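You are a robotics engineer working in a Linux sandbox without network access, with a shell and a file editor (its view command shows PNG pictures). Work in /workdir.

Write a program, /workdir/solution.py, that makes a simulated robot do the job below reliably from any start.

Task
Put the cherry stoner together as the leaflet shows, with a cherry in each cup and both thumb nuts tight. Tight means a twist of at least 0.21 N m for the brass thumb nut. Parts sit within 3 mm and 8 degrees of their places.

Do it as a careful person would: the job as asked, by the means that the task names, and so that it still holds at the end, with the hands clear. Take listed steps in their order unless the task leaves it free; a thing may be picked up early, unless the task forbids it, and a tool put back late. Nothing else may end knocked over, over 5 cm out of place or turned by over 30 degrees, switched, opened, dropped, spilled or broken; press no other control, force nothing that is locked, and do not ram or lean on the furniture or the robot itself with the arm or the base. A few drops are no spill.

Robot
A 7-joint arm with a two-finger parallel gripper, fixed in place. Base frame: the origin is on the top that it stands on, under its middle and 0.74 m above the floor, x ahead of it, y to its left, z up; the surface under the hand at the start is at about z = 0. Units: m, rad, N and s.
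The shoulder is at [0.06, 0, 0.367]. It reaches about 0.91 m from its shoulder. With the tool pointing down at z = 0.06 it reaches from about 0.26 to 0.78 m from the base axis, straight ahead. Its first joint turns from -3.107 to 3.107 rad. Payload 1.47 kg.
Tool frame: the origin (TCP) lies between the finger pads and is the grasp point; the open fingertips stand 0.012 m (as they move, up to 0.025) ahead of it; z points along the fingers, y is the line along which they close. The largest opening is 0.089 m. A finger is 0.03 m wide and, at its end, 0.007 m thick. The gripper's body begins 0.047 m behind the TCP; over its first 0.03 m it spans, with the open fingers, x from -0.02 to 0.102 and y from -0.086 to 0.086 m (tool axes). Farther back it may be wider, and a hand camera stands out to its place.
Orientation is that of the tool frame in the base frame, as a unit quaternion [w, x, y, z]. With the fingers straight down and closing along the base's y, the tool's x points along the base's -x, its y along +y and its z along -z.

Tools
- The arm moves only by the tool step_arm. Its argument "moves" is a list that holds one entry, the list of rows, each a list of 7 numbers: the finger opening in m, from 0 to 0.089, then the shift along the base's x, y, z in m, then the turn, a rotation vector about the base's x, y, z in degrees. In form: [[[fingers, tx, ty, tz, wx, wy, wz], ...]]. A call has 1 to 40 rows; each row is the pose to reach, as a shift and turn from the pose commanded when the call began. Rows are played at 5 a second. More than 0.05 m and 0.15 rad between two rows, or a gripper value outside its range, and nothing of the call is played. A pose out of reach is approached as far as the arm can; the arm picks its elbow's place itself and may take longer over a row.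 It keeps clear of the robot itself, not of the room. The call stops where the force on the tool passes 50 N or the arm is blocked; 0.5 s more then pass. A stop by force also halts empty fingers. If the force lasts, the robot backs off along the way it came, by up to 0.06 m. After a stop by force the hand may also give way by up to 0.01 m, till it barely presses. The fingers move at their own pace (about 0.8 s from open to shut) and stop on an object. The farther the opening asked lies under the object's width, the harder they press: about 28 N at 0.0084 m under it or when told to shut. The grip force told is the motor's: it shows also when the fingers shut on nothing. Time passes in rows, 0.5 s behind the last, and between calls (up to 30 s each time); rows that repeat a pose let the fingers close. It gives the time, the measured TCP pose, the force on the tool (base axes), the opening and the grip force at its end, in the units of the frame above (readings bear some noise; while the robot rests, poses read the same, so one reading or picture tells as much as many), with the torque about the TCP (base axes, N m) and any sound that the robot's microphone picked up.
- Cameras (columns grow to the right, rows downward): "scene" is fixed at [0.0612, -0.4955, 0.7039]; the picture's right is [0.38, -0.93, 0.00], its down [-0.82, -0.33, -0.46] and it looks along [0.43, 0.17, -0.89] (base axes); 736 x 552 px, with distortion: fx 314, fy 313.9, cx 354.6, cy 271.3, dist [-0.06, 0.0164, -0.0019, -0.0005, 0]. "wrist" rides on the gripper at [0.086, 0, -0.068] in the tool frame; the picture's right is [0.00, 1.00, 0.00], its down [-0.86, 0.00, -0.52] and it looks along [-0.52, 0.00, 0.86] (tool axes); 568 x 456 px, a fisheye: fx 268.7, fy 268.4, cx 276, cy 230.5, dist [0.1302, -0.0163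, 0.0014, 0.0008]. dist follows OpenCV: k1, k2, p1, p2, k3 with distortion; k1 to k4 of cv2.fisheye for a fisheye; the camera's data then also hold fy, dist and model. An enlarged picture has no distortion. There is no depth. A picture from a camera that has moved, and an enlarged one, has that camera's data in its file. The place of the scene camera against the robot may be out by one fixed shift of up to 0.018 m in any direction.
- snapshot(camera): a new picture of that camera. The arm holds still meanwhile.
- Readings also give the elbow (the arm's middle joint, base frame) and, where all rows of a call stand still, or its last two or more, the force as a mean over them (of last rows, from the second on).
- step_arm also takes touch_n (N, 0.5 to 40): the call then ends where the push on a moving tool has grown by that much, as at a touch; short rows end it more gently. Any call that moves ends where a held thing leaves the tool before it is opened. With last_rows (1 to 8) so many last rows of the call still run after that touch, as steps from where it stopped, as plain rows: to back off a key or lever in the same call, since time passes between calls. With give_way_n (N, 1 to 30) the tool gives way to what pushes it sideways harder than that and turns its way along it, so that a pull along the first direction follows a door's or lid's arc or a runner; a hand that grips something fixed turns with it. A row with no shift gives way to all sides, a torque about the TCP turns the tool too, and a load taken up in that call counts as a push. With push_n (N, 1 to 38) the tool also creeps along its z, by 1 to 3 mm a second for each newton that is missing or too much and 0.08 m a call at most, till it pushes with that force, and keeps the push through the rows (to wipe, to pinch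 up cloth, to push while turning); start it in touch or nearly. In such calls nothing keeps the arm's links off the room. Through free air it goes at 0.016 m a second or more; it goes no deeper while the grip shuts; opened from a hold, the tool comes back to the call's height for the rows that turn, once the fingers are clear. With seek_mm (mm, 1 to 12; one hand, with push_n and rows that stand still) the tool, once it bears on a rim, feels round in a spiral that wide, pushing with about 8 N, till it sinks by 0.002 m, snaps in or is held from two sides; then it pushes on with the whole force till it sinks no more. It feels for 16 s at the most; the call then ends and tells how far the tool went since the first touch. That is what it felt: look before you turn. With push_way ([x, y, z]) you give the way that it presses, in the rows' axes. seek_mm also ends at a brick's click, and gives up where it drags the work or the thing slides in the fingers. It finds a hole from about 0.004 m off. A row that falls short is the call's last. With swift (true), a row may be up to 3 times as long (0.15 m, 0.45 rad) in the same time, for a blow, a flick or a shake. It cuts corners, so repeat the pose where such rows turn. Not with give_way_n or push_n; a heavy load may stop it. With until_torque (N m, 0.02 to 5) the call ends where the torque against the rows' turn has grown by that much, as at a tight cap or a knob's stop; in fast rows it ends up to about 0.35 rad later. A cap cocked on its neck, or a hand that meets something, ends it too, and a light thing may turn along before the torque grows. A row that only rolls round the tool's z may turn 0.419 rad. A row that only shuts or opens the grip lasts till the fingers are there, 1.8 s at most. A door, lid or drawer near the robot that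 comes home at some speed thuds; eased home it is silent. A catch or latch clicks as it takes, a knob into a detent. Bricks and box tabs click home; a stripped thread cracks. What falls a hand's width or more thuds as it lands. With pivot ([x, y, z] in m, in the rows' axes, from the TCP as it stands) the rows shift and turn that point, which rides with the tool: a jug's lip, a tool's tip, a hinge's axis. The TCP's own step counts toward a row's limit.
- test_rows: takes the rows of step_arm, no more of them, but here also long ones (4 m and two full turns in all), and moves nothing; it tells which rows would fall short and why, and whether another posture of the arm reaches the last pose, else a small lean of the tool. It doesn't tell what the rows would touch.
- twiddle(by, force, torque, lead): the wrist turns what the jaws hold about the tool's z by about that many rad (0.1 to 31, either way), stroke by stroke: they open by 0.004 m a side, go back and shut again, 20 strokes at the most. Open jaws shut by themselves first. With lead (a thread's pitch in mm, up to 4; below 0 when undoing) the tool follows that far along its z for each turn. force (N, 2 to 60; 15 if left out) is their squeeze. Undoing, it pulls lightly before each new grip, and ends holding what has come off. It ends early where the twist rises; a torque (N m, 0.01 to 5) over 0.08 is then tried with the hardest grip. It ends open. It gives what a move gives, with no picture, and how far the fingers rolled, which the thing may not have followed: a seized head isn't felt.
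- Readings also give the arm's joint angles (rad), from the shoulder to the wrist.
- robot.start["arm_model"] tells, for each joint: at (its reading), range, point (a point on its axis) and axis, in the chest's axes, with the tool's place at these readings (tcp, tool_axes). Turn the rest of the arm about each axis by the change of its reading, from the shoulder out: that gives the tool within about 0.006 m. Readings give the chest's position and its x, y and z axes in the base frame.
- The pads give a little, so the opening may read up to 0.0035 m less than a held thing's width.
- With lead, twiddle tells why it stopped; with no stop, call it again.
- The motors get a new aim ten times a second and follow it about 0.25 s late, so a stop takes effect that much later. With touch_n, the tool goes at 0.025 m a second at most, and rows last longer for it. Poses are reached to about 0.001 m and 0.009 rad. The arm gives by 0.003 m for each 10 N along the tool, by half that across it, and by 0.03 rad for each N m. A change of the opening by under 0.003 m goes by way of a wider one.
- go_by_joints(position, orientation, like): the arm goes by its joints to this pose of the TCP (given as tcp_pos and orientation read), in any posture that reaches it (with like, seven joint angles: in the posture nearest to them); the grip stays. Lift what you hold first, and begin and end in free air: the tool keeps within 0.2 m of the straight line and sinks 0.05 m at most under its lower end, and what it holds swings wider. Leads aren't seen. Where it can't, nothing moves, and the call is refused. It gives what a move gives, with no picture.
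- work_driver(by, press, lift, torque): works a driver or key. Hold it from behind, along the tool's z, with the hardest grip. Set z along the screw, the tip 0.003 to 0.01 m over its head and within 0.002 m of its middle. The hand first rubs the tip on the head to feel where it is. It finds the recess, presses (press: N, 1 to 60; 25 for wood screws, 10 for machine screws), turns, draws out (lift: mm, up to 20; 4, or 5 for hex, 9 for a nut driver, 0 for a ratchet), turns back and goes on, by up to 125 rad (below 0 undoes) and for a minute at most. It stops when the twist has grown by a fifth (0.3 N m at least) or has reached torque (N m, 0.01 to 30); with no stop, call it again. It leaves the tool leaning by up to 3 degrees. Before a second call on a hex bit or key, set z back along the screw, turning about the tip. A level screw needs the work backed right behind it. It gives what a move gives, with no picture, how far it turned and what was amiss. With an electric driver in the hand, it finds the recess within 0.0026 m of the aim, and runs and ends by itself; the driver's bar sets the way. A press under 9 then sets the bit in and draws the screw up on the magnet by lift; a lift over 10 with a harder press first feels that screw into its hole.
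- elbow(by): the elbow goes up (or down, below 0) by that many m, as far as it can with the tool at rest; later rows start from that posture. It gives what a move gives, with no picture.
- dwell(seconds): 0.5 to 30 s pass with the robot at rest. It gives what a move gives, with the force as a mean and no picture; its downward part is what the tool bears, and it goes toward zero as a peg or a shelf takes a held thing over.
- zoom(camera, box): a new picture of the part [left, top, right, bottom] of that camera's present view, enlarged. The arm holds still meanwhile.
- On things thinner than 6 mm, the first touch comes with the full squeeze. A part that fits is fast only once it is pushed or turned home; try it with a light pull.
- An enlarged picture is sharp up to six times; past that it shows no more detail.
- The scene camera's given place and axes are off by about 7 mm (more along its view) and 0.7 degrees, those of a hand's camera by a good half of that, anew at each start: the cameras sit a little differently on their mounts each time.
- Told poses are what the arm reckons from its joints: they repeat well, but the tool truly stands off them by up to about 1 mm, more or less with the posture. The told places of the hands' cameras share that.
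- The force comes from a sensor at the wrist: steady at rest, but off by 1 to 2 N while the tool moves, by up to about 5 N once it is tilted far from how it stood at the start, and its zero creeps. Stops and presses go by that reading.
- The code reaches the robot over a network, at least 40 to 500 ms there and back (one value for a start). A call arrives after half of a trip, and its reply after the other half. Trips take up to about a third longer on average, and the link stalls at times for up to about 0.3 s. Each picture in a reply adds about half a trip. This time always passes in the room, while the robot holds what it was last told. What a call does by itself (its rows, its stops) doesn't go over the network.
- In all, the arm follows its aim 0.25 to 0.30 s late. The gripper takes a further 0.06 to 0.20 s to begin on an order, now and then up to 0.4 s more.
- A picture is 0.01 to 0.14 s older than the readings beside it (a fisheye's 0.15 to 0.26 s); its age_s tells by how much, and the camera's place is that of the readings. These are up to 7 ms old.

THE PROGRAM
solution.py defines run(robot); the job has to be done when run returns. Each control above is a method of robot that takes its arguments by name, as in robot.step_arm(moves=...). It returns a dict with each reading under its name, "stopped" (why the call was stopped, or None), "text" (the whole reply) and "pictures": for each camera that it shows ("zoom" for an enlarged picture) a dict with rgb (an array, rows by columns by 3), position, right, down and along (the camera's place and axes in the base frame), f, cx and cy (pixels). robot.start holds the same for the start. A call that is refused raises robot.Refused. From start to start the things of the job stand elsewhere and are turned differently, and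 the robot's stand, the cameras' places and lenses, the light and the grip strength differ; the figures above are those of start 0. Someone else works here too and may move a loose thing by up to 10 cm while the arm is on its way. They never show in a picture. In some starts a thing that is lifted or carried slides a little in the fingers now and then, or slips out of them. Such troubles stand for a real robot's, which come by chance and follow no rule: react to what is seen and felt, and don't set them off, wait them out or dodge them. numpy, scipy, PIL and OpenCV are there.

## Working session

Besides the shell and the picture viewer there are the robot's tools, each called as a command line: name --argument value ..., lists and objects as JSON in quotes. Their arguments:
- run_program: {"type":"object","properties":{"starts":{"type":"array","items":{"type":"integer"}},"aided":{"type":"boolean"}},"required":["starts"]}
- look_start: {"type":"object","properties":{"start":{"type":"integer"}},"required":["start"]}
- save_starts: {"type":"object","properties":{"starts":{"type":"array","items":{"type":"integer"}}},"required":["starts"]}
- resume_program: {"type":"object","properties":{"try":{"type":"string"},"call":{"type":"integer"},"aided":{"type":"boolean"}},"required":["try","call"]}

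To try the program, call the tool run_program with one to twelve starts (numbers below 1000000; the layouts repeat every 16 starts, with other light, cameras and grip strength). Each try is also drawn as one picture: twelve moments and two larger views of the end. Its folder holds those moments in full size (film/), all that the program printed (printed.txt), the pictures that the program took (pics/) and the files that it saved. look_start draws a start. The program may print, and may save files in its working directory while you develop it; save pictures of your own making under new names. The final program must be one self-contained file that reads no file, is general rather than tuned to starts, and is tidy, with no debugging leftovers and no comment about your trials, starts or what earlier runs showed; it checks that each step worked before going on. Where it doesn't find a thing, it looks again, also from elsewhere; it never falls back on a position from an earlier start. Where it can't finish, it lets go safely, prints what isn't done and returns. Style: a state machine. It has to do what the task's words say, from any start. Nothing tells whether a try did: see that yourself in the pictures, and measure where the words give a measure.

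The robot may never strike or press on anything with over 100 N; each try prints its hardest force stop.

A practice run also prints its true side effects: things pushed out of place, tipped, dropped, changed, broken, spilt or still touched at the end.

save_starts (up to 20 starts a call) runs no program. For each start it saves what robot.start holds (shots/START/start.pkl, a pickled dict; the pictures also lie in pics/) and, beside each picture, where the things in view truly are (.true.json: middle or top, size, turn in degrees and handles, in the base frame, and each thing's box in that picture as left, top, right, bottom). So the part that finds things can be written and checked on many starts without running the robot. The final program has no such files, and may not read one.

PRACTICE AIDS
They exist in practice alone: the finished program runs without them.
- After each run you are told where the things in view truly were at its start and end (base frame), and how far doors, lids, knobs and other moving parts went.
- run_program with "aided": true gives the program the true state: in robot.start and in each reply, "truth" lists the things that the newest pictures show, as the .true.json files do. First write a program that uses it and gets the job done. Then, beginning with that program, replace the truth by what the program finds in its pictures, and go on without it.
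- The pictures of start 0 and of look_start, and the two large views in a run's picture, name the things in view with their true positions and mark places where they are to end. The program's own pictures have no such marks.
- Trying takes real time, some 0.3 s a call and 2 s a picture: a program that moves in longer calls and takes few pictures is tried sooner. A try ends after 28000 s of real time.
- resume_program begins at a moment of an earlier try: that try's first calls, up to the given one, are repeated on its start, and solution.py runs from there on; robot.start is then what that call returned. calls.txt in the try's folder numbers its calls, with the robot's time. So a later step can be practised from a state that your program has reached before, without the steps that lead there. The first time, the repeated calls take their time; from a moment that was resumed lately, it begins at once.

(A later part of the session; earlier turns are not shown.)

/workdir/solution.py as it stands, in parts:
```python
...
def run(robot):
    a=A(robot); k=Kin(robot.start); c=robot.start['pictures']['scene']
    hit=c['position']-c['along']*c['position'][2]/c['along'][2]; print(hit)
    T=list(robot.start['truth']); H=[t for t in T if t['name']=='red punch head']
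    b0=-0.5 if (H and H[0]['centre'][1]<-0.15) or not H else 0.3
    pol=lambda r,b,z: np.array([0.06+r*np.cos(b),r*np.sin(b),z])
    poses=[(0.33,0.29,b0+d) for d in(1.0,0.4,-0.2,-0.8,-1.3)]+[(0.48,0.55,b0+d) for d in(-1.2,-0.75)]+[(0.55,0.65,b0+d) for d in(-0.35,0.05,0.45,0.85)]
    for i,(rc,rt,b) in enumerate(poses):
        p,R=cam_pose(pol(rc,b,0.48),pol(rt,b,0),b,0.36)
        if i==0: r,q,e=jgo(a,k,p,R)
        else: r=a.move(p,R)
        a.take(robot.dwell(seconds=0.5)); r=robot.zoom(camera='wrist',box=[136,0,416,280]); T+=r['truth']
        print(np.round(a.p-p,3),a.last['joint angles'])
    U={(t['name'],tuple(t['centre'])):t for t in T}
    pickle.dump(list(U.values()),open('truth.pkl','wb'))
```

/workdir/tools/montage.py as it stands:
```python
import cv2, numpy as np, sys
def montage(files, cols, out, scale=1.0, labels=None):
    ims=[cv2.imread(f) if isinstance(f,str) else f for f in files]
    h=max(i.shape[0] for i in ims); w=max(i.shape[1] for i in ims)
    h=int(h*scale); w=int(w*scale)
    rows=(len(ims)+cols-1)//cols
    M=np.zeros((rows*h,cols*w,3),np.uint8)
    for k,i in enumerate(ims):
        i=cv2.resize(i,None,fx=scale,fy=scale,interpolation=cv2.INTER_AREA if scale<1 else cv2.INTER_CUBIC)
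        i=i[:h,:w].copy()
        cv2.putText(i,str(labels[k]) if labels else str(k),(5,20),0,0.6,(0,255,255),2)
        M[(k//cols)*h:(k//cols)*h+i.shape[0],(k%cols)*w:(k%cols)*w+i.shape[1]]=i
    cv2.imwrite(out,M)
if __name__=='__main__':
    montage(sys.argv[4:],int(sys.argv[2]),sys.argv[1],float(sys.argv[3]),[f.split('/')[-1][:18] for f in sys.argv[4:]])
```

run_program --starts '[16,17,18,19]' --aided true

```text
start 16: the program ran to its end; ended at 39 s after 33 calls; force stops 0; side effects: none; picture: runs/007_start16/film.png
truly, at the start (base frame, m): white stone tub middle [0.625, -0.074, 0.018], turned 167.0 degrees; white cup plate middle [0.584, -0.38, 0.012], turned 176.0 degrees; ripe cherry middle [0.23, -0.217, 0.014], turned -148.0 degrees; ripe cherry middle [0.187, -0.244, 0.014], turned -81.0 degrees; ripe cherry middle [0.145, -0.27, 0.014], turned -14.0 degrees; ripe cherry middle [0.206, -0.171, 0.014], turned 53.0 degrees; ripe cherry middle [0.16, -0.197, 0.014], turned 120.0 degrees; ripe cherry middle [0.115, -0.225, 0.014], turned -173.0 degrees; clear splash guard middle [0.772, -0.411, 0.014], turned -175.0 degrees; red punch head middle [0.316, -0.387, 0.038], turned 175.0 degrees; coil spring middle [0.103, -0.468, 0.007], turned 9.0 degrees; coil spring middle [0.151, -0.491, 0.025], turned 150.0 degrees; brass thumb nut middle [0.481, -0.222, 0.018], turned 123.0 degrees; brass thumb nut middle [0.13, -0.161, 0.008], turned 20.0 degrees; shallow cherry dish middle [0.174, -0.221, 0.006], turned -149.0 degrees; stoner leaflet middle [0.475, -0.565, 0.133], turned 178.0 degrees
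truly, at the end (base frame, m): white stone tub middle [0.625, -0.074, 0.018], turned 167.0 degrees; white cup plate middle [0.584, -0.38, 0.012], turned 176.0 degrees; ripe cherry middle [0.23, -0.217, 0.014], turned -148.0 degrees; ripe cherry middle [0.187, -0.244, 0.014], turned -81.0 degrees; ripe cherry middle [0.145, -0.27, 0.014], turned -14.0 degrees; ripe cherry middle [0.206, -0.171, 0.014], turned 53.0 degrees; ripe cherry middle [0.16, -0.197, 0.014], turned 120.0 degrees; ripe cherry middle [0.115, -0.225, 0.014], turned -173.0 degrees; clear splash guard middle [0.772, -0.411, 0.014], turned -175.0 degrees; red punch head middle [0.316, -0.387, 0.038], turned 175.0 degrees; coil spring middle [0.103, -0.468, 0.007], turned 9.0 degrees; coil spring middle [0.151, -0.491, 0.025], turned 150.0 degrees; brass thumb nut middle [0.481, -0.222, 0.018], turned 123.0 degrees; brass thumb nut middle [0.13, -0.161, 0.008], turned 20.0 degrees
[ 0.44005346 -0.15530197  0.        ]
[0. 0. 0.] [0.478, -0.895, 0.017, 2.543, 0.01, 1.395, -0.007]
[-0. -0. -0.] [0.168, -0.913, -0.175, 2.539, -0.15, 1.41, 0.166]
[-0.     0.001 -0.001] [-0.171, -0.972, -0.328, 2.536, -0.304, 1.454, 0.342]
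[ 0.    -0.     0.001] [-0.501, -1.047, -0.468, 2.506, -0.452, 1.546, 0.529]
[ 0. -0. -0.] [-0.784, -1.164, -0.552, 2.498, -0.576, 1.646, 0.688]
[0. 0. 0.] [-0.511, -0.829, -0.911, 2.334, -0.817, 1.159, 0.627]
[-0.  0. -0.] [-0.188, -0.726, -0.85, 2.349, -0.705, 1.068, 0.536]
[-0.     0.     0.001] [0.264, -0.412, -1.004, 2.204, -0.518, 0.826, 0.375]
[ 0.    -0.001 -0.001] [0.545, -0.347, -0.913, 2.213, -0.419, 0.789, 0.305]
[-0.  0. -0.] [0.766, -0.295, -0.754, 2.225, -0.328, 0.759, 0.246]
[-0. -0.  0.] [0.991, -0.258, -0.602, 2.229, -0.223, 0.745, 0.155]

start 17: the program ran to its end; ended at 33 s after 33 calls; force stops 0; side effects: none; picture: runs/007_start17/film.png
truly, at the start (base frame, m): white stone tub middle [0.552, 0.302, 0.018], turned -69.0 degrees; white cup plate middle [0.621, 0.082, 0.012], turned 33.0 degrees; ripe cherry middle [0.336, -0.068, 0.014], turned -135.0 degrees; ripe cherry middle [0.301, -0.105, 0.014], turned -68.0 degrees; ripe cherry middle [0.266, -0.14, 0.014], turned -1.0 degrees; ripe cherry middle [0.302, -0.029, 0.014], turned 66.0 degrees; ripe cherry middle [0.264, -0.065, 0.014], turned 133.0 degrees; ripe cherry middle [0.227, -0.103, 0.014], turned -160.0 degrees; clear splash guard middle [0.786, 0.2, 0.014], turned -128.0 degrees; red punch head middle [0.442, -0.087, 0.038], turned -139.0 degrees; coil spring middle [0.464, -0.177, 0.025], turned 170.0 degrees; coil spring middle [0.469, 0.012, 0.007], turned -137.0 degrees; brass thumb nut middle [0.412, -0.277, 0.008], turned -61.0 degrees; brass thumb nut middle [0.255, 0.017, 0.008], turned -146.0 degrees; cherry glaze bottle middle [0.166, -0.244, 0.064], turned -127.0 degrees; apple glaze bottle middle [0.148, -0.361, 0.064], turned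 -147.0 degrees
truly, at the end (base frame, m): white stone tub middle [0.552, 0.302, 0.018], turned -69.0 degrees; white cup plate middle [0.621, 0.082, 0.012], turned 33.0 degrees; ripe cherry middle [0.336, -0.068, 0.014], turned -135.0 degrees; ripe cherry middle [0.301, -0.105, 0.014], turned -68.0 degrees; ripe cherry middle [0.266, -0.14, 0.014], turned -1.0 degrees; ripe cherry middle [0.302, -0.029, 0.014], turned 66.0 degrees; ripe cherry middle [0.264, -0.065, 0.014], turned 133.0 degrees; ripe cherry middle [0.227, -0.103, 0.014], turned -160.0 degrees; clear splash guard middle [0.786, 0.2, 0.014], turned -128.0 degrees; red punch head middle [0.442, -0.087, 0.038], turned -139.0 degrees; coil spring middle [0.464, -0.177, 0.025], turned 170.0 degrees; coil spring middle [0.469, 0.012, 0.007], turned -137.0 degrees; brass thumb nut middle [0.412, -0.277, 0.008], turned -61.0 degrees; brass thumb nut middle [0.255, 0.017, 0.008], turned -146.0 degrees
[ 0.88731299 -0.04580536  0.        ]
[ 0.  0. -0.] [1.262, -0.899, 0.024, 2.546, 0.021, 1.391, -0.023]
[-0.    -0.001  0.   ] [0.946, -0.911, -0.161, 2.538, -0.138, 1.412, 0.154]
[-0.  0.  0.] [0.613, -0.962, -0.316, 2.531, -0.293, 1.456, 0.335]
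[ 0.001  0.    -0.   ] [0.291, -1.054, -0.464, 2.515, -0.45, 1.538, 0.524]
[-0. -0.  0.] [0.002, -1.152, -0.546, 2.496, -0.565, 1.641, 0.67]
[ 0.  0. -0.] [0.269, -0.81, -0.904, 2.337, -0.798, 1.138, 0.614]
[-0. -0. -0.] [0.585, -0.707, -0.834, 2.353, -0.686, 1.052, 0.531]
[ 0. -0.  0.] [1.018, -0.386, -0.967, 2.21, -0.487, 0.812, 0.349]
[-0. -0. -0.] [1.293, -0.337, -0.869, 2.222, -0.391, 0.777, 0.279]
[ 0.001 -0.    -0.   ] [1.525, -0.279, -0.721, 2.225, -0.3, 0.756, 0.22]
[0.    0.001 0.   ] [1.74, -0.244, -0.553, 2.224, -0.199, 0.744, 0.141]

start 18: the program ran to its end; ended at 34 s after 33 calls; force stops 0; side effects: none; picture: runs/007_start18/film.png
truly, at the start (base frame, m): white stone tub middle [0.667, -0.172, 0.018], turned -23.0 degrees; white cup plate middle [0.563, -0.315, 0.012], turned 174.0 degrees; ripe cherry middle [0.229, -0.239, 0.014], turned 169.0 degrees; ripe cherry middle [0.179, -0.23, 0.014], turned -124.0 degrees; ripe cherry middle [0.13, -0.22, 0.014], turned -57.0 degrees; ripe cherry middle [0.242, -0.189, 0.014], turned 10.0 degrees; ripe cherry middle [0.191, -0.177, 0.014], turned 77.0 degrees; ripe cherry middle [0.139, -0.167, 0.014], turned 144.0 degrees; clear splash guard middle [0.756, -0.373, 0.014], turned -179.0 degrees; red punch head middle [0.348, -0.299, 0.038], turned 97.0 degrees; coil spring middle [0.056, -0.409, 0.025], turned 166.0 degrees; coil spring middle [0.122, -0.374, 0.037], turned -75.0 degrees; brass thumb nut middle [0.004, -0.385, 0.008], turned 91.0 degrees; brass thumb nut middle [0.256, -0.377, 0.008], turned 63.0 degrees
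truly, at the end (base frame, m): white stone tub middle [0.667, -0.172, 0.018], turned -23.0 degrees; white cup plate middle [0.563, -0.315, 0.012], turned 174.0 degrees; ripe cherry middle [0.229, -0.239, 0.014], turned 169.0 degrees; ripe cherry middle [0.179, -0.23, 0.014], turned -124.0 degrees; ripe cherry middle [0.13, -0.22, 0.014], turned -57.0 degrees; ripe cherry middle [0.242, -0.189, 0.014], turned 10.0 degrees; ripe cherry middle [0.191, -0.177, 0.014], turned 77.0 degrees; ripe cherry middle [0.139, -0.167, 0.014], turned 144.0 degrees; clear splash guard middle [0.756, -0.373, 0.014], turned -179.0 degrees; red punch head middle [0.348, -0.299, 0.038], turned 97.0 degrees; coil spring middle [0.056, -0.409, 0.025], turned 166.0 degrees; coil spring middle [0.122, -0.374, 0.037], turned -75.0 degrees; brass thumb nut middle [0.004, -0.385, 0.008], turned 91.0 degrees; brass thumb nut middle [0.256, -0.377, 0.008], turned 63.0 degrees
[ 5.96870716e-01 -2.20007483e-03  1.11022302e-16]
[ 0. -0. -0.] [0.487, -0.894, 0.005, 2.541, 0.009, 1.396, -0.009]
[0. 0. 0.] [0.159, -0.913, -0.162, 2.539, -0.148, 1.408, 0.164]
[-0.001 -0.    -0.001] [-0.166, -0.965, -0.333, 2.531, -0.305, 1.459, 0.351]
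[0. 0. 0.] [-0.497, -1.059, -0.468, 2.513, -0.457, 1.545, 0.538]
[ 0.  0. -0.] [-0.785, -1.166, -0.553, 2.498, -0.571, 1.644, 0.677]
[-0.001  0.    -0.   ] [-0.511, -0.822, -0.911, 2.332, -0.819, 1.161, 0.63]
[-0.001 -0.001  0.   ] [-0.188, -0.724, -0.85, 2.347, -0.707, 1.068, 0.541]
[ 0.     0.001 -0.   ] [0.253, -0.41, -0.995, 2.213, -0.52, 0.813, 0.379]
[ 0.    -0.001 -0.   ] [0.513, -0.335, -0.887, 2.213, -0.398, 0.785, 0.286]
[0. 0. 0.] [0.766, -0.29, -0.757, 2.22, -0.312, 0.764, 0.232]
[ 0.    -0.001 -0.   ] [0.986, -0.253, -0.595, 2.227, -0.227, 0.747, 0.161]

start 19: the program ran to its end; ended at 34 s after 33 calls; force stops 0; side effects: none; picture: runs/007_start19/film.png
truly, at the start (base frame, m): white stone tub middle [0.69, -0.198, 0.018], turned 85.0 degrees; white cup plate middle [0.544, -0.376, 0.012], turned -177.0 degrees; ripe cherry middle [0.2, -0.242, 0.014], turned 171.0 degrees; ripe cherry middle [0.149, -0.235, 0.014], turned -122.0 degrees; ripe cherry middle [0.1, -0.227, 0.014], turned -55.0 degrees; ripe cherry middle [0.21, -0.191, 0.014], turned 12.0 degrees; ripe cherry middle [0.159, -0.182, 0.014], turned 79.0 degrees; ripe cherry middle [0.107, -0.174, 0.014], turned 146.0 degrees; clear splash guard middle [0.747, -0.417, 0.014], turned -169.0 degrees; red punch head middle [0.315, -0.396, 0.038], turned -176.0 degrees; coil spring middle [0.004, -0.371, 0.025], turned 27.0 degrees; coil spring middle [0.379, -0.312, 0.007], turned 179.0 degrees; brass thumb nut middle [0.406, -0.204, 0.018], turned 144.0 degrees; brass thumb nut middle [0.086, -0.511, 0.008], turned 107.0 degrees
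truly, at the end (base frame, m): white stone tub middle [0.69, -0.198, 0.018], turned 85.0 degrees; white cup plate middle [0.544, -0.376, 0.012], turned -177.0 degrees; ripe cherry middle [0.2, -0.242, 0.014], turned 171.0 degrees; ripe cherry middle [0.149, -0.235, 0.014], turned -122.0 degrees; ripe cherry middle [0.1, -0.227, 0.014], turned -55.0 degrees; ripe cherry middle [0.21, -0.191, 0.014], turned 12.0 degrees; ripe cherry middle [0.159, -0.182, 0.014], turned 79.0 degrees; ripe cherry middle [0.107, -0.174, 0.014], turned 146.0 degrees; clear splash guard middle [0.747, -0.417, 0.014], turned -169.0 degrees; red punch head middle [0.315, -0.396, 0.038], turned -176.0 degrees; coil spring middle [0.004, -0.371, 0.025], turned 27.0 degrees; coil spring middle [0.379, -0.312, 0.007], turned 179.0 degrees; brass thumb nut middle [0.406, -0.204, 0.018], turned 144.0 degrees; brass thumb nut middle [0.086, -0.511, 0.008], turned 107.0 degrees
[ 0.42682904 -0.37317211  0.        ]
[-0. -0. -0.] [0.49, -0.897, 0.005, 2.546, 0.005, 1.393, -0.007]
[-0.  0. -0.] [0.161, -0.911, -0.168, 2.539, -0.148, 1.41, 0.166]
[-0.     0.     0.001] [-0.157, -0.97, -0.335, 2.527, -0.311, 1.463, 0.351]
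[ 0. -0. -0.] [-0.492, -1.063, -0.473, 2.515, -0.461, 1.545, 0.541]
[-0.  0.  0.] [-0.778, -1.154, -0.553, 2.489, -0.572, 1.651, 0.686]
[0.    0.    0.001] [-0.508, -0.834, -0.913, 2.335, -0.822, 1.159, 0.628]
[-0.001 -0.001 -0.   ] [-0.183, -0.724, -0.853, 2.346, -0.71, 1.073, 0.55]
[ 0. -0. -0.] [0.278, -0.424, -1.012, 2.21, -0.545, 0.822, 0.387]
[-0.  0. -0.] [0.534, -0.349, -0.902, 2.218, -0.419, 0.784, 0.305]
[ 0.    -0.001 -0.   ] [0.763, -0.288, -0.756, 2.218, -0.311, 0.766, 0.229]
[ 0.001 -0.     0.   ] [0.983, -0.248, -0.592, 2.22, -0.218, 0.752, 0.155]
```

```bash
cd /workdir; ls runs; cd runs/*start16; ls; python3 ../../tools/montage.py /workdir/viz/a.png 4 0.8 pics/*zoom.png; cat $(ls pics/*zoom.json | head -1)
```

```text
002_start1
003_start1
004_start0
005_start5
006_start6
007_start16
007_start17
007_start18
007_start19
calls.txt
film
film.png
pics
printed.txt
solution.py
truth.pkl
{"position": [0.3502, 0.1601, 0.4803], "right": [0.4753, -0.8798, 0.0041], "down": [-0.7959, -0.4279, 0.4283], "along": [-0.3751, -0.2069, -0.9036], "f": 421.8, "cx": 283.8, "cy": 476.2, "age_s": 0.219}
```

View /workdir/viz/a.png

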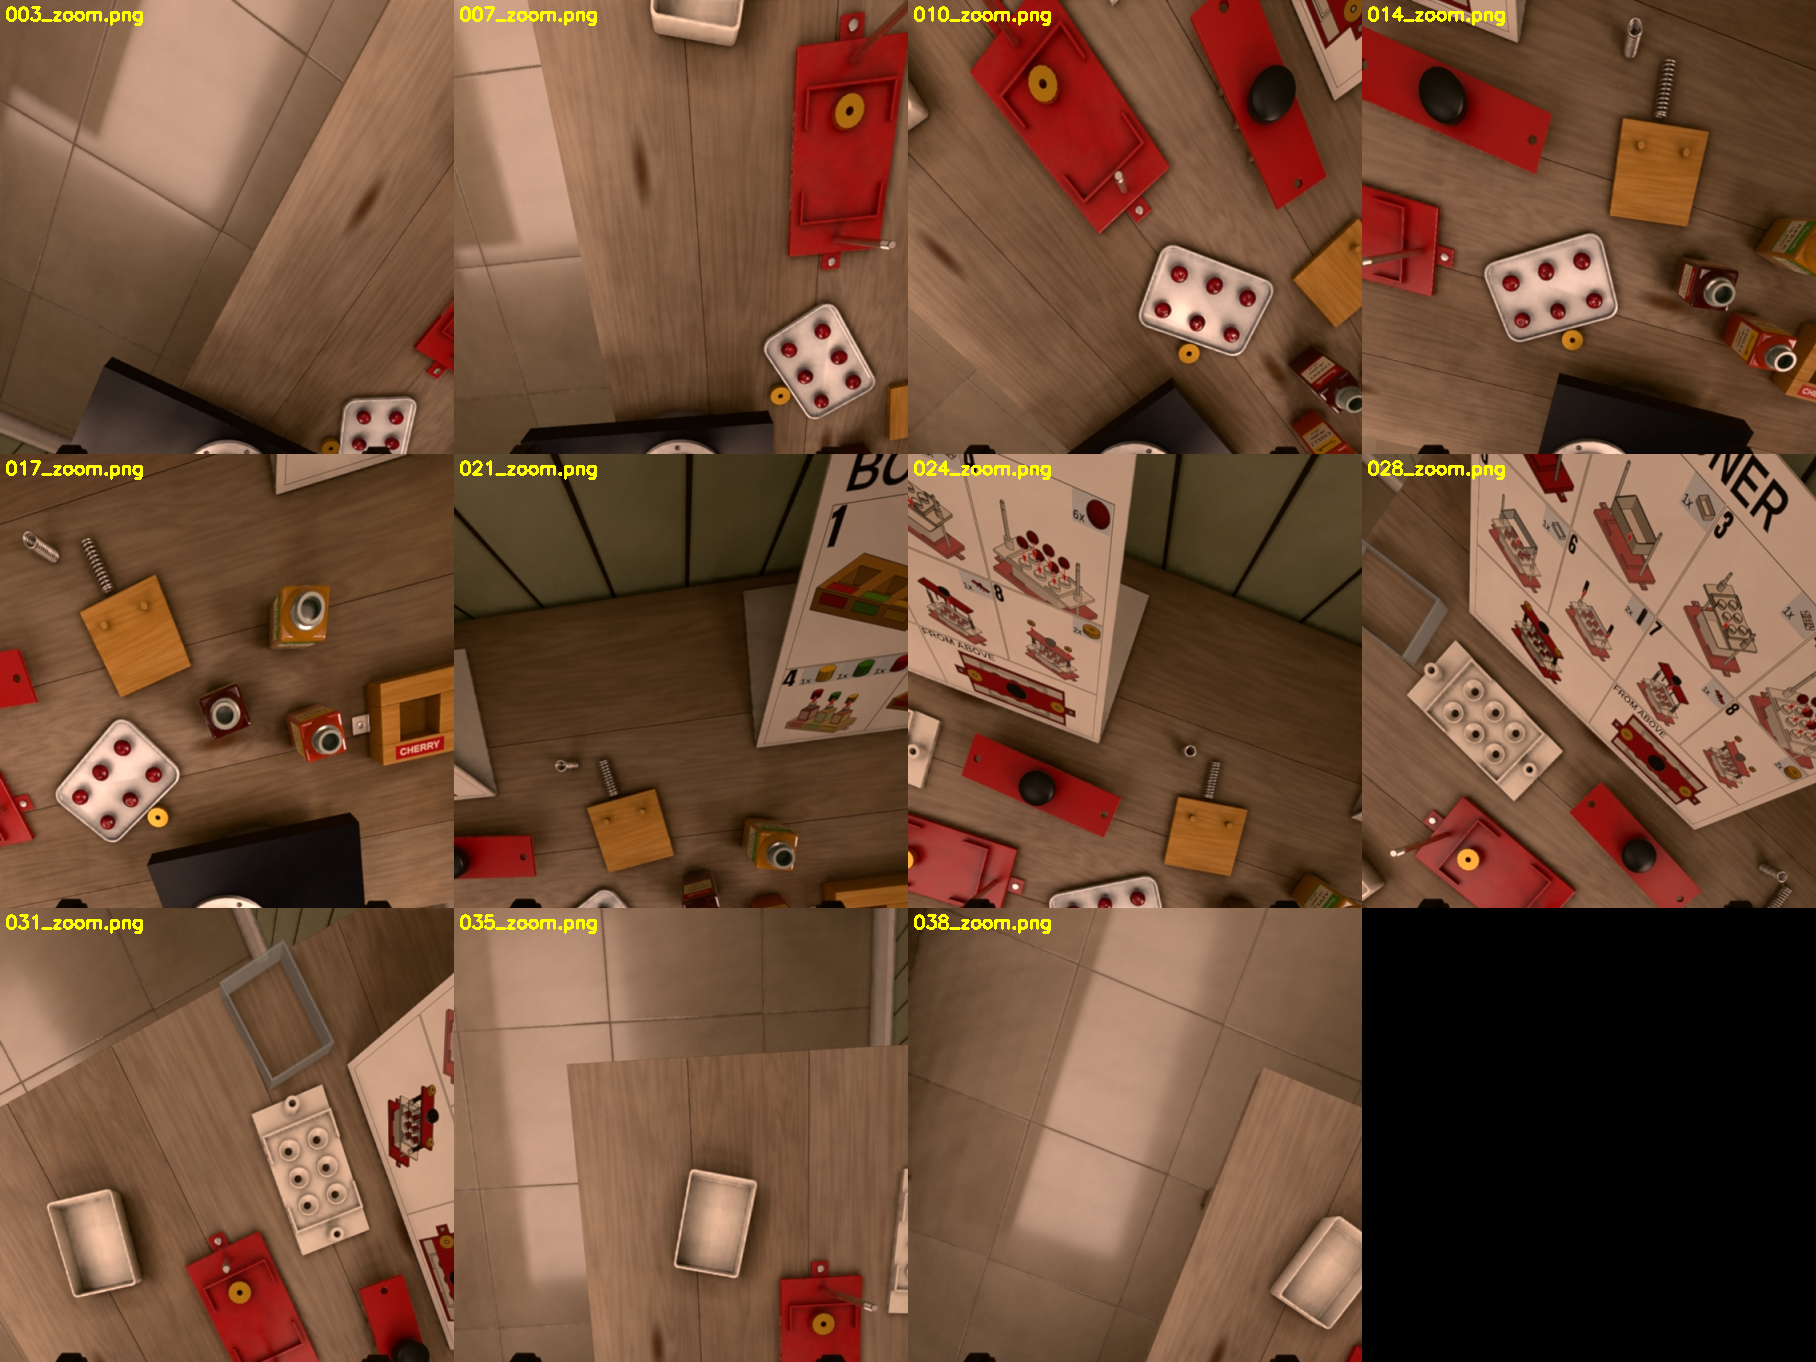

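```bash
cd /workdir
sed -i '/print(np.round(a.p-p,3)/d; s/; print(hit)//' solution.py; sed -i 's/for d in(1.0,0.4,-0.2,-0.8,-1.3)/for d in(0.45,-0.1,-0.65,-1.2)/; s/for d in(-1.2,-0.75)/for d in(-1.0,-0.6)/; s/for d in(-0.35,0.05,0.45,0.85)/for d in(-0.25,0.1,0.45)/' solution.py
```

```text
(no output)
```

run_program --starts '[20,21,22,23,24,25,26,27,28,29,30,31]' --aided true

```text
start 20: the program ran to its end; ended at 28 s after 27 calls; force stops 0; side effects: none; picture: runs/008_start20/film.png
truly, at the start (base frame, m): white stone tub middle [0.698, -0.077, 0.018], turned -146.0 degrees; white cup plate middle [0.549, -0.381, 0.012], turned 171.0 degrees; ripe cherry middle [0.208, -0.221, 0.014], turned -171.0 degrees; ripe cherry middle [0.158, -0.229, 0.014], turned -104.0 degrees; ripe cherry middle [0.108, -0.237, 0.014], turned -37.0 degrees; ripe cherry middle [0.203, -0.169, 0.014], turned 30.0 degrees; ripe cherry middle [0.151, -0.175, 0.014], turned 97.0 degrees; ripe cherry middle [0.099, -0.183, 0.014], turned 164.0 degrees; clear splash guard middle [0.726, -0.311, 0.014], turned 95.0 degrees; red punch head middle [0.315, -0.367, 0.038], turned -180.0 degrees; coil spring middle [0.085, -0.327, 0.025], turned -170.0 degrees; coil spring middle [0.416, -0.432, 0.025], turned 104.0 degrees; brass thumb nut middle [0.366, -0.292, 0.009], turned -22.0 degrees; brass thumb nut middle [0.235, -0.442, 0.008], turned 151.0 degrees; shallow cherry dish middle [0.154, -0.202, 0.006], turned -172.0 degrees
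truly, at the end (base frame, m): white stone tub middle [0.698, -0.077, 0.018], turned -146.0 degrees; white cup plate middle [0.549, -0.381, 0.012], turned 171.0 degrees; ripe cherry middle [0.208, -0.221, 0.014], turned -171.0 degrees; ripe cherry middle [0.158, -0.229, 0.014], turned -104.0 degrees; ripe cherry middle [0.108, -0.237, 0.014], turned -37.0 degrees; ripe cherry middle [0.203, -0.169, 0.014], turned 30.0 degrees; ripe cherry middle [0.151, -0.175, 0.014], turned 97.0 degrees; ripe cherry middle [0.099, -0.183, 0.014], turned 164.0 degrees; clear splash guard middle [0.726, -0.311, 0.014], turned 95.0 degrees; red punch head middle [0.315, -0.367, 0.038], turned -180.0 degrees; coil spring middle [0.085, -0.327, 0.025], turned -170.0 degrees; coil spring middle [0.416, -0.432, 0.025], turned 104.0 degrees; brass thumb nut middle [0.366, -0.292, 0.009], turned -22.0 degrees; brass thumb nut middle [0.235, -0.442, 0.008], turned 151.0 degrees

start 21: the program ran to its end; ended at 32 s after 27 calls; force stops 0; side effects: none; picture: runs/008_start21/film.png
truly, at the start (base frame, m): white stone tub middle [0.72, -0.179, 0.018], turned 52.0 degrees; white cup plate middle [0.549, -0.381, 0.012], turned 180.0 degrees; ripe cherry middle [0.209, -0.274, 0.014], turned 150.0 degrees; ripe cherry middle [0.165, -0.249, 0.014], turned -143.0 degrees; ripe cherry middle [0.122, -0.224, 0.014], turned -76.0 degrees; ripe cherry middle [0.238, -0.231, 0.014], turned -9.0 degrees; ripe cherry middle [0.194, -0.203, 0.014], turned 58.0 degrees; ripe cherry middle [0.148, -0.177, 0.014], turned 125.0 degrees; clear splash guard middle [0.752, -0.394, 0.014], turned -170.0 degrees; red punch head middle [0.31, -0.375, 0.038], turned 180.0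 degrees; coil spring middle [0.315, -0.457, 0.025], turned 160.0 degrees; coil spring middle [0.082, -0.497, 0.037], turned 4.0 degrees; brass thumb nut middle [0.373, -0.445, 0.008], turned -29.0 degrees; brass thumb nut middle [0.009, -0.437, 0.008], turned -81.0 degrees
truly, at the end (base frame, m): white stone tub middle [0.72, -0.179, 0.018], turned 52.0 degrees; white cup plate middle [0.549, -0.381, 0.012], turned 180.0 degrees; ripe cherry middle [0.209, -0.274, 0.014], turned 150.0 degrees; ripe cherry middle [0.165, -0.249, 0.014], turned -143.0 degrees; ripe cherry middle [0.122, -0.224, 0.014], turned -76.0 degrees; ripe cherry middle [0.238, -0.231, 0.014], turned -9.0 degrees; ripe cherry middle [0.194, -0.203, 0.014], turned 58.0 degrees; ripe cherry middle [0.148, -0.177, 0.014], turned 125.0 degrees; clear splash guard middle [0.752, -0.394, 0.014], turned -170.0 degrees; red punch head middle [0.31, -0.375, 0.038], turned 180.0 degrees; coil spring middle [0.315, -0.457, 0.025], turned 160.0 degrees; coil spring middle [0.082, -0.497, 0.037], turned 4.0 degrees; brass thumb nut middle [0.373, -0.445, 0.008], turned -29.0 degrees; brass thumb nut middle [0.009, -0.437, 0.008], turned -81.0 degrees

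start 22: the program ran to its end; ended at 29 s after 27 calls; force stops 0; side effects: none; picture: runs/008_start22/film.png
truly, at the start (base frame, m): white stone tub middle [0.611, 0.359, 0.018], turned -15.0 degrees; white cup plate middle [0.663, 0.144, 0.012], turned -134.0 degrees; ripe cherry middle [0.314, 0.002, 0.014], turned -102.0 degrees; ripe cherry middle [0.305, -0.048, 0.014], turned -35.0 degrees; ripe cherry middle [0.295, -0.097, 0.014], turned 32.0 degrees; ripe cherry middle [0.264, 0.015, 0.014], turned 99.0 degrees; ripe cherry middle [0.252, -0.036, 0.014], turned 166.0 degrees; ripe cherry middle [0.241, -0.087, 0.014], turned -127.0 degrees; clear splash guard middle [0.813, 0.259, 0.014], turned 129.0 degrees; red punch head middle [0.466, -0.008, 0.038], turned -41.0 degrees; coil spring middle [0.45, -0.286, 0.025], turned -43.0 degrees; coil spring middle [0.386, -0.225, 0.025], turned 43.0 degrees; brass thumb nut middle [0.497, -0.221, 0.008], turned -86.0 degrees; brass thumb nut middle [0.358, -0.285, 0.008], turned -57.0 degrees; stoner leaflet middle [0.724, -0.064, 0.133], turned -136.0 degrees; peg board middle [0.404, -0.168, 0.013], turned -122.0 degrees
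truly, at the end (base frame, m): white stone tub middle [0.611, 0.359, 0.018], turned -15.0 degrees; white cup plate middle [0.663, 0.144, 0.012], turned -134.0 degrees; ripe cherry middle [0.314, 0.002, 0.014], turned -102.0 degrees; ripe cherry middle [0.305, -0.048, 0.014], turned -35.0 degrees; ripe cherry middle [0.295, -0.097, 0.014], turned 32.0 degrees; ripe cherry middle [0.264, 0.015, 0.014], turned 99.0 degrees; ripe cherry middle [0.252, -0.036, 0.014], turned 166.0 degrees; ripe cherry middle [0.241, -0.087, 0.014], turned -127.0 degrees; clear splash guard middle [0.813, 0.259, 0.014], turned 129.0 degrees; red punch head middle [0.466, -0.008, 0.038], turned -41.0 degrees; coil spring middle [0.45, -0.286, 0.025], turned -43.0 degrees; coil spring middle [0.386, -0.225, 0.025], turned 43.0 degrees; brass thumb nut middle [0.497, -0.221, 0.008], turned -86.0 degrees; brass thumb nut middle [0.358, -0.285, 0.008], turned -57.0 degrees

start 23: the program ran to its end; ended at 34 s after 27 calls; force stops 0; side effects: none; picture: runs/008_start23/film.png
truly, at the start (base frame, m): white stone tub middle [0.551, 0.007, 0.018], turned -33.0 degrees; white cup plate middle [0.533, -0.303, 0.012], turned -173.0 degrees; ripe cherry middle [0.246, -0.248, 0.014], turned 178.0 degrees; ripe cherry middle [0.195, -0.247, 0.014], turned -115.0 degrees; ripe cherry middle [0.145, -0.245, 0.014], turned -48.0 degrees; ripe cherry middle [0.251, -0.196, 0.014], turned 19.0 degrees; ripe cherry middle [0.199, -0.193, 0.014], turned 86.0 degrees; ripe cherry middle [0.146, -0.191, 0.014], turned 153.0 degrees; clear splash guard middle [0.744, -0.416, 0.014], turned 38.0 degrees; red punch head middle [0.359, -0.313, 0.038], turned -95.0 degrees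; coil spring middle [0.248, -0.37, 0.025], turned -143.0 degrees; coil spring middle [0.053, -0.275, 0.025], turned 118.0 degrees; brass thumb nut middle [0.039, -0.356, 0.008], turned -93.0 degrees; brass thumb nut middle [0.216, -0.113, 0.008], turned 29.0 degrees; shallow cherry dish middle [0.197, -0.22, 0.006], turned 177.0 degrees; peg board middle [0.128, -0.35, 0.013], turned -180.0 degrees
truly, at the end (base frame, m): white stone tub middle [0.551, 0.007, 0.018], turned -33.0 degrees; white cup plate middle [0.533, -0.303, 0.012], turned -173.0 degrees; ripe cherry middle [0.246, -0.248, 0.014], turned 178.0 degrees; ripe cherry middle [0.195, -0.247, 0.014], turned -115.0 degrees; ripe cherry middle [0.145, -0.245, 0.014], turned -48.0 degrees; ripe cherry middle [0.251, -0.196, 0.014], turned 19.0 degrees; ripe cherry middle [0.199, -0.193, 0.014], turned 86.0 degrees; ripe cherry middle [0.146, -0.191, 0.014], turned 153.0 degrees; clear splash guard middle [0.744, -0.416, 0.014], turned 38.0 degrees; red punch head middle [0.359, -0.313, 0.038], turned -95.0 degrees; coil spring middle [0.248, -0.37, 0.025], turned -143.0 degrees; coil spring middle [0.053, -0.275, 0.025], turned 118.0 degrees; brass thumb nut middle [0.039, -0.356, 0.008], turned -93.0 degrees; brass thumb nut middle [0.216, -0.113, 0.008], turned 29.0 degrees

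start 24: the program ran to its end; ended at 29 s after 27 calls; force stops 0; side effects: none; picture: runs/008_start24/film.png
truly, at the start (base frame, m): white stone tub middle [0.725, -0.11, 0.018], turned -55.0 degrees; white cup plate middle [0.629, -0.385, 0.012], turned 7.0 degrees; ripe cherry middle [0.244, -0.211, 0.014], turned 153.0 degrees; ripe cherry middle [0.198, -0.19, 0.014], turned -140.0 degrees; ripe cherry middle [0.154, -0.167, 0.014], turned -73.0 degrees; ripe cherry middle [0.27, -0.167, 0.014], turned -6.0 degrees; ripe cherry middle [0.224, -0.142, 0.014], turned 61.0 degrees; ripe cherry middle [0.177, -0.118, 0.014], turned 128.0 degrees; clear splash guard middle [0.815, -0.36, 0.014], turned -70.0 degrees; red punch head middle [0.383, -0.355, 0.038], turned 154.0 degrees; coil spring middle [0.206, -0.472, 0.025], turned 3.0 degrees; coil spring middle [0.245, -0.503, 0.025], turned -67.0 degrees; brass thumb nut middle [0.154, -0.415, 0.01], turned 124.0 degrees; brass thumb nut middle [0.064, -0.412, 0.008], turned -155.0 degrees
truly, at the end (base frame, m): white stone tub middle [0.725, -0.11, 0.018], turned -55.0 degrees; white cup plate middle [0.629, -0.385, 0.012], turned 7.0 degrees; ripe cherry middle [0.244, -0.211, 0.014], turned 153.0 degrees; ripe cherry middle [0.198, -0.19, 0.014], turned -140.0 degrees; ripe cherry middle [0.154, -0.167, 0.014], turned -73.0 degrees; ripe cherry middle [0.27, -0.167, 0.014], turned -6.0 degrees; ripe cherry middle [0.224, -0.142, 0.014], turned 61.0 degrees; ripe cherry middle [0.177, -0.118, 0.014], turned 128.0 degrees; clear splash guard middle [0.815, -0.36, 0.014], turned -70.0 degrees; red punch head middle [0.383, -0.355, 0.038], turned 154.0 degrees; coil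 spring middle [0.206, -0.472, 0.025], turned 3.0 degrees; coil spring middle [0.245, -0.503, 0.025], turned -67.0 degrees; brass thumb nut middle [0.154, -0.415, 0.01], turned 124.0 degrees; brass thumb nut middle [0.064, -0.412, 0.008], turned -155.0 degrees

start 25: the program ran to its end; ended at 28 s after 27 calls; force stops 0; side effects: none; picture: runs/008_start25/film.png
truly, at the start (base frame, m): white stone tub middle [0.76, -0.102, 0.018], turned -169.0 degrees; white cup plate middle [0.638, -0.343, 0.012], turned 180.0 degrees; ripe cherry middle [0.359, -0.174, 0.014], turned -173.0 degrees; ripe cherry middle [0.309, -0.181, 0.014], turned -106.0 degrees; ripe cherry middle [0.259, -0.188, 0.014], turned -39.0 degrees; ripe cherry middle [0.355, -0.122, 0.014], turned 28.0 degrees; ripe cherry middle [0.303, -0.127, 0.014], turned 95.0 degrees; ripe cherry middle [0.251, -0.134, 0.014], turned 162.0 degrees; clear splash guard middle [0.835, -0.306, 0.014], turned 156.0 degrees; red punch head middle [0.406, -0.328, 0.038], turned 180.0 degrees; coil spring middle [0.293, -0.467, 0.025], turned -40.0 degrees; coil spring middle [0.445, -0.384, 0.025], turned 165.0 degrees; brass thumb nut middle [0.501, -0.248, 0.008], turned 125.0 degrees; brass thumb nut middle [0.177, -0.452, 0.008], turned 44.0 degrees; shallow cherry dish middle [0.306, -0.154, 0.006], turned -173.0 degrees; stoner leaflet middle [0.552, -0.525, 0.133], turned -180.0 degrees
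truly, at the end (base frame, m): white stone tub middle [0.76, -0.102, 0.018], turned -169.0 degrees; white cup plate middle [0.638, -0.343, 0.012], turned 180.0 degrees; ripe cherry middle [0.359, -0.174, 0.014], turned -173.0 degrees; ripe cherry middle [0.309, -0.181, 0.014], turned -106.0 degrees; ripe cherry middle [0.259, -0.188, 0.014], turned -39.0 degrees; ripe cherry middle [0.355, -0.122, 0.014], turned 28.0 degrees; ripe cherry middle [0.303, -0.127, 0.014], turned 95.0 degrees; ripe cherry middle [0.251, -0.134, 0.014], turned 162.0 degrees; clear splash guard middle [0.835, -0.306, 0.014], turned 156.0 degrees; red punch head middle [0.406, -0.328, 0.038], turned 180.0 degrees; coil spring middle [0.293, -0.467, 0.025], turned -40.0 degrees; coil spring middle [0.445, -0.384, 0.025], turned 165.0 degrees; brass thumb nut middle [0.501, -0.248, 0.008], turned 125.0 degrees; brass thumb nut middle [0.177, -0.452, 0.008], turned 44.0 degrees

start 26: the program ran to its end; ended at 29 s after 27 calls; force stops 0; side effects: none; picture: runs/008_start26/film.png
truly, at the start (base frame, m): white stone tub middle [0.751, -0.095, 0.018], turned 149.0 degrees; white cup plate middle [0.595, -0.347, 0.012], turned 180.0 degrees; ripe cherry middle [0.273, -0.172, 0.014], turned 179.0 degrees; ripe cherry middle [0.222, -0.172, 0.014], turned -114.0 degrees; ripe cherry middle [0.172, -0.171, 0.014], turned -47.0 degrees; ripe cherry middle [0.276, -0.12, 0.014], turned 20.0 degrees; ripe cherry middle [0.224, -0.118, 0.014], turned 87.0 degrees; ripe cherry middle [0.171, -0.117, 0.014], turned 154.0 degrees; clear splash guard middle [0.786, -0.316, 0.014], turned -59.0 degrees; red punch head middle [0.346, -0.333, 0.038], turned 179.0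 degrees; coil spring middle [0.215, -0.409, 0.025], turned 19.0 degrees; coil spring middle [0.451, -0.403, 0.025], turned 72.0 degrees; brass thumb nut middle [0.374, -0.155, 0.011], turned 139.0 degrees; brass thumb nut middle [0.195, -0.066, 0.008], turned 64.0 degrees
truly, at the end (base frame, m): white stone tub middle [0.751, -0.095, 0.018], turned 149.0 degrees; white cup plate middle [0.595, -0.347, 0.012], turned 180.0 degrees; ripe cherry middle [0.273, -0.172, 0.014], turned 179.0 degrees; ripe cherry middle [0.222, -0.172, 0.014], turned -114.0 degrees; ripe cherry middle [0.172, -0.171, 0.014], turned -47.0 degrees; ripe cherry middle [0.276, -0.12, 0.014], turned 20.0 degrees; ripe cherry middle [0.224, -0.118, 0.014], turned 87.0 degrees; ripe cherry middle [0.171, -0.117, 0.014], turned 154.0 degrees; clear splash guard middle [0.786, -0.316, 0.014], turned -59.0 degrees; red punch head middle [0.346, -0.333, 0.038], turned 179.0 degrees; coil spring middle [0.215, -0.409, 0.025], turned 19.0 degrees; coil spring middle [0.451, -0.403, 0.025], turned 72.0 degrees; brass thumb nut middle [0.374, -0.155, 0.011], turned 139.0 degrees; brass thumb nut middle [0.195, -0.066, 0.008], turned 64.0 degrees

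start 27: the program ran to its end; ended at 29 s after 27 calls; force stops 0; side effects: none; picture: runs/008_start27/film.png
truly, at the start (base frame, m): white stone tub middle [0.62, 0.402, 0.018], turned -59.0 degrees; white cup plate middle [0.649, 0.202, 0.012], turned -138.0 degrees; ripe cherry middle [0.303, 0.048, 0.014], turned -127.0 degrees; ripe cherry middle [0.273, 0.007, 0.014], turned -60.0 degrees; ripe cherry middle [0.243, -0.033, 0.014], turned 7.0 degrees; ripe cherry middle [0.264, 0.082, 0.014], turned 74.0 degrees; ripe cherry middle [0.231, 0.041, 0.014], turned 141.0 degrees; ripe cherry middle [0.199, -0.001, 0.014], turned -152.0 degrees; clear splash guard middle [0.816, 0.356, 0.014], turned -26.0 degrees; red punch head middle [0.467, 0.034, 0.038], turned -153.0 degrees; coil spring middle [0.307, -0.149, 0.037], turned 91.0 degrees; coil spring middle [0.306, 0.165, 0.025], turned 2.0 degrees; brass thumb nut middle [0.367, 0.133, 0.008], turned 164.0 degrees; brass thumb nut middle [0.491, -0.142, 0.008], turned -99.0 degrees; stoner leaflet middle [0.724, 0.013, 0.133], turned -138.0 degrees; peg board middle [0.341, -0.137, 0.013], turned -131.0 degrees
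truly, at the end (base frame, m): white stone tub middle [0.62, 0.402, 0.018], turned -59.0 degrees; white cup plate middle [0.649, 0.202, 0.012], turned -138.0 degrees; ripe cherry middle [0.303, 0.048, 0.014], turned -127.0 degrees; ripe cherry middle [0.273, 0.007, 0.014], turned -60.0 degrees; ripe cherry middle [0.243, -0.033, 0.014], turned 7.0 degrees; ripe cherry middle [0.264, 0.082, 0.014], turned 74.0 degrees; ripe cherry middle [0.231, 0.041, 0.014], turned 141.0 degrees; ripe cherry middle [0.199, -0.001, 0.014], turned -152.0 degrees; clear splash guard middle [0.816, 0.356, 0.014], turned -26.0 degrees; red punch head middle [0.467, 0.034, 0.038], turned -153.0 degrees; coil spring middle [0.307, -0.149, 0.037], turned 91.0 degrees; coil spring middle [0.306, 0.165, 0.025], turned 2.0 degrees; brass thumb nut middle [0.367, 0.133, 0.008], turned 164.0 degrees; brass thumb nut middle [0.491, -0.142, 0.008], turned -99.0 degrees

start 28: the program ran to its end; ended at 28 s after 27 calls; force stops 0; side effects: none; picture: runs/008_start28/film.png
truly, at the start (base frame, m): white stone tub middle [0.622, -0.007, 0.018], turned 84.0 degrees; white cup plate middle [0.539, -0.319, 0.012], turned 179.0 degrees; ripe cherry middle [0.245, -0.245, 0.014], turned 174.0 degrees; ripe cherry middle [0.195, -0.241, 0.014], turned -119.0 degrees; ripe cherry middle [0.145, -0.235, 0.014], turned -52.0 degrees; ripe cherry middle [0.254, -0.194, 0.014], turned 15.0 degrees; ripe cherry middle [0.202, -0.187, 0.014], turned 82.0 degrees; ripe cherry middle [0.15, -0.181, 0.014], turned 149.0 degrees; clear splash guard middle [0.741, -0.375, 0.014], turned 139.0 degrees; red punch head middle [0.316, -0.334, 0.038], turned 180.0 degrees; coil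 spring middle [0.277, -0.405, 0.025], turned 144.0 degrees; coil spring middle [0.034, -0.39, 0.025], turned 89.0 degrees; brass thumb nut middle [0.213, -0.1, 0.008], turned -11.0 degrees; brass thumb nut middle [0.152, -0.096, 0.008], turned 93.0 degrees; peg board middle [0.128, -0.35, 0.013], turned -180.0 degrees; stoner leaflet middle [0.44, -0.529, 0.133], turned 180.0 degrees
truly, at the end (base frame, m): white stone tub middle [0.622, -0.007, 0.018], turned 84.0 degrees; white cup plate middle [0.539, -0.319, 0.012], turned 179.0 degrees; ripe cherry middle [0.245, -0.245, 0.014], turned 174.0 degrees; ripe cherry middle [0.195, -0.241, 0.014], turned -119.0 degrees; ripe cherry middle [0.145, -0.235, 0.014], turned -52.0 degrees; ripe cherry middle [0.254, -0.194, 0.014], turned 15.0 degrees; ripe cherry middle [0.202, -0.187, 0.014], turned 82.0 degrees; ripe cherry middle [0.15, -0.181, 0.014], turned 149.0 degrees; clear splash guard middle [0.741, -0.375, 0.014], turned 139.0 degrees; red punch head middle [0.316, -0.334, 0.038], turned 180.0 degrees; coil spring middle [0.277, -0.405, 0.025], turned 144.0 degrees; coil spring middle [0.034, -0.39, 0.025], turned 89.0 degrees; brass thumb nut middle [0.213, -0.1, 0.008], turned -11.0 degrees; brass thumb nut middle [0.152, -0.096, 0.008], turned 93.0 degrees

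start 29: the program ran to its end; ended at 33 s after 27 calls; force stops 0; side effects: none; picture: runs/008_start29/film.png
truly, at the start (base frame, m): white stone tub middle [0.796, -0.094, 0.018], turned 38.0 degrees; white cup plate middle [0.633, -0.373, 0.012], turned -179.0 degrees; ripe cherry middle [0.335, -0.283, 0.014], turned -180.0 degrees; ripe cherry middle [0.284, -0.284, 0.014], turned -113.0 degrees; ripe cherry middle [0.234, -0.284, 0.014], turned -46.0 degrees; ripe cherry middle [0.338, -0.231, 0.014], turned 21.0 degrees; ripe cherry middle [0.285, -0.23, 0.014], turned 88.0 degrees; ripe cherry middle [0.233, -0.23, 0.014], turned 155.0 degrees; clear splash guard middle [0.825, -0.329, 0.014], turned -59.0 degrees; red punch head middle [0.412, -0.381, 0.038], turned 177.0 degrees; coil spring middle [0.544, -0.294, 0.025], turned -20.0 degrees; coil spring middle [0.423, -0.273, 0.007], turned 6.0 degrees; brass thumb nut middle [0.259, -0.16, 0.008], turned -166.0 degrees; brass thumb nut middle [0.259, -0.503, 0.008], turned 116.0 degrees
truly, at the end (base frame, m): white stone tub middle [0.796, -0.094, 0.018], turned 38.0 degrees; white cup plate middle [0.633, -0.373, 0.012], turned -179.0 degrees; ripe cherry middle [0.335, -0.283, 0.014], turned -180.0 degrees; ripe cherry middle [0.284, -0.284, 0.014], turned -113.0 degrees; ripe cherry middle [0.234, -0.284, 0.014], turned -46.0 degrees; ripe cherry middle [0.338, -0.231, 0.014], turned 21.0 degrees; ripe cherry middle [0.285, -0.23, 0.014], turned 88.0 degrees; ripe cherry middle [0.233, -0.23, 0.014], turned 155.0 degrees; clear splash guard middle [0.825, -0.329, 0.014], turned -59.0 degrees; red punch head middle [0.412, -0.381, 0.038], turned 177.0 degrees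; coil spring middle [0.544, -0.294, 0.025], turned -20.0 degrees; coil spring middle [0.423, -0.273, 0.007], turned 6.0 degrees; brass thumb nut middle [0.259, -0.16, 0.008], turned -166.0 degrees; brass thumb nut middle [0.259, -0.503, 0.008], turned 116.0 degrees

start 30: the program ran to its end; ended at 34 s after 27 calls; force stops 0; side effects: none; picture: runs/008_start30/film.png
truly, at the start (base frame, m): white stone tub middle [0.719, -0.228, 0.018], turned -132.0 degrees; white cup plate middle [0.542, -0.39, 0.012], turned -172.0 degrees; ripe cherry middle [0.226, -0.296, 0.014], turned 173.0 degrees; ripe cherry middle [0.175, -0.291, 0.014], turned -120.0 degrees; ripe cherry middle [0.126, -0.285, 0.014], turned -53.0 degrees; ripe cherry middle [0.235, -0.244, 0.014], turned 14.0 degrees; ripe cherry middle [0.183, -0.237, 0.014], turned 81.0 degrees; ripe cherry middle [0.131, -0.231, 0.014], turned 148.0 degrees; clear splash guard middle [0.751, -0.403, 0.014], turned -111.0 degrees; red punch head middle [0.31, -0.375, 0.038], turned 180.0 degrees; coil spring middle [0.385, -0.231, 0.035], turned 113.0 degrees; coil spring middle [0.319, -0.29, 0.025], turned -160.0 degrees; brass thumb nut middle [0.29, -0.448, 0.008], turned -149.0 degrees; brass thumb nut middle [0.251, -0.159, 0.008], turned -136.0 degrees; shallow cherry dish middle [0.179, -0.264, 0.006], turned 173.0 degrees; stoner leaflet middle [0.44, -0.579, 0.133], turned 180.0 degrees
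truly, at the end (base frame, m): white stone tub middle [0.719, -0.228, 0.018], turned -132.0 degrees; white cup plate middle [0.542, -0.39, 0.012], turned -172.0 degrees; ripe cherry middle [0.226, -0.296, 0.014], turned 173.0 degrees; ripe cherry middle [0.175, -0.291, 0.014], turned -120.0 degrees; ripe cherry middle [0.126, -0.285, 0.014], turned -53.0 degrees; ripe cherry middle [0.235, -0.244, 0.014], turned 14.0 degrees; ripe cherry middle [0.183, -0.237, 0.014], turned 81.0 degrees; ripe cherry middle [0.131, -0.231, 0.014], turned 148.0 degrees; clear splash guard middle [0.751, -0.403, 0.014], turned -111.0 degrees; red punch head middle [0.31, -0.375, 0.038], turned 180.0 degrees; coil spring middle [0.385, -0.231, 0.035], turned 113.0 degrees; coil spring middle [0.319, -0.29, 0.025], turned -160.0 degrees; brass thumb nut middle [0.29, -0.448, 0.008], turned -149.0 degrees; brass thumb nut middle [0.251, -0.159, 0.008], turned -136.0 degrees

start 31: the program ran to its end; ended at 29 s after 27 calls; force stops 0; side effects: none; picture: runs/008_start31/film.png
truly, at the start (base frame, m): white stone tub middle [0.66, -0.005, 0.018], turned -21.0 degrees; white cup plate middle [0.584, -0.325, 0.012], turned -172.0 degrees; ripe cherry middle [0.319, -0.144, 0.014], turned 153.0 degrees; ripe cherry middle [0.273, -0.122, 0.014], turned -140.0 degrees; ripe cherry middle [0.229, -0.099, 0.014], turned -73.0 degrees; ripe cherry middle [0.345, -0.099, 0.014], turned -6.0 degrees; ripe cherry middle [0.299, -0.074, 0.014], turned 61.0 degrees; ripe cherry middle [0.252, -0.05, 0.014], turned 128.0 degrees; clear splash guard middle [0.798, -0.315, 0.014], turned -172.0 degrees; red punch head middle [0.36, -0.325, 0.038], turned 180.0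 degrees; coil spring middle [0.093, -0.447, 0.025], turned 121.0 degrees; coil spring middle [0.356, -0.258, 0.025], turned -93.0 degrees; brass thumb nut middle [0.056, -0.353, 0.008], turned -94.0 degrees; brass thumb nut middle [0.349, -0.393, 0.008], turned -30.0 degrees; shallow cherry dish middle [0.286, -0.098, 0.006], turned 153.0 degrees; stoner leaflet middle [0.49, -0.529, 0.133], turned 180.0 degrees
truly, at the end (base frame, m): white stone tub middle [0.66, -0.005, 0.018], turned -21.0 degrees; white cup plate middle [0.584, -0.325, 0.012], turned -172.0 degrees; ripe cherry middle [0.319, -0.144, 0.014], turned 153.0 degrees; ripe cherry middle [0.273, -0.122, 0.014], turned -140.0 degrees; ripe cherry middle [0.229, -0.099, 0.014], turned -73.0 degrees; ripe cherry middle [0.345, -0.099, 0.014], turned -6.0 degrees; ripe cherry middle [0.299, -0.074, 0.014], turned 61.0 degrees; ripe cherry middle [0.252, -0.05, 0.014], turned 128.0 degrees; clear splash guard middle [0.798, -0.315, 0.014], turned -172.0 degrees; red punch head middle [0.36, -0.325, 0.038], turned 180.0 degrees; coil spring middle [0.093, -0.447, 0.025], turned 121.0 degrees; coil spring middle [0.356, -0.258, 0.025], turned -93.0 degrees; brass thumb nut middle [0.056, -0.353, 0.008], turned -94.0 degrees; brass thumb nut middle [0.349, -0.393, 0.008], turned -30.0 degrees
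```

```bash
cd /workdir; python3 - <<'E'
import sys; sys.path.insert(0,'tools')
from montage import *
import glob
D=sorted(glob.glob('runs/00[78]_start*'))
montage([sorted(glob.glob(d+'/pics/*zoom.png'))[3 if '007' in d else 2] for d in D],4,'viz/a.png',0.8,[d[-2:] for d in D])
E
```

```text
(no output)
```

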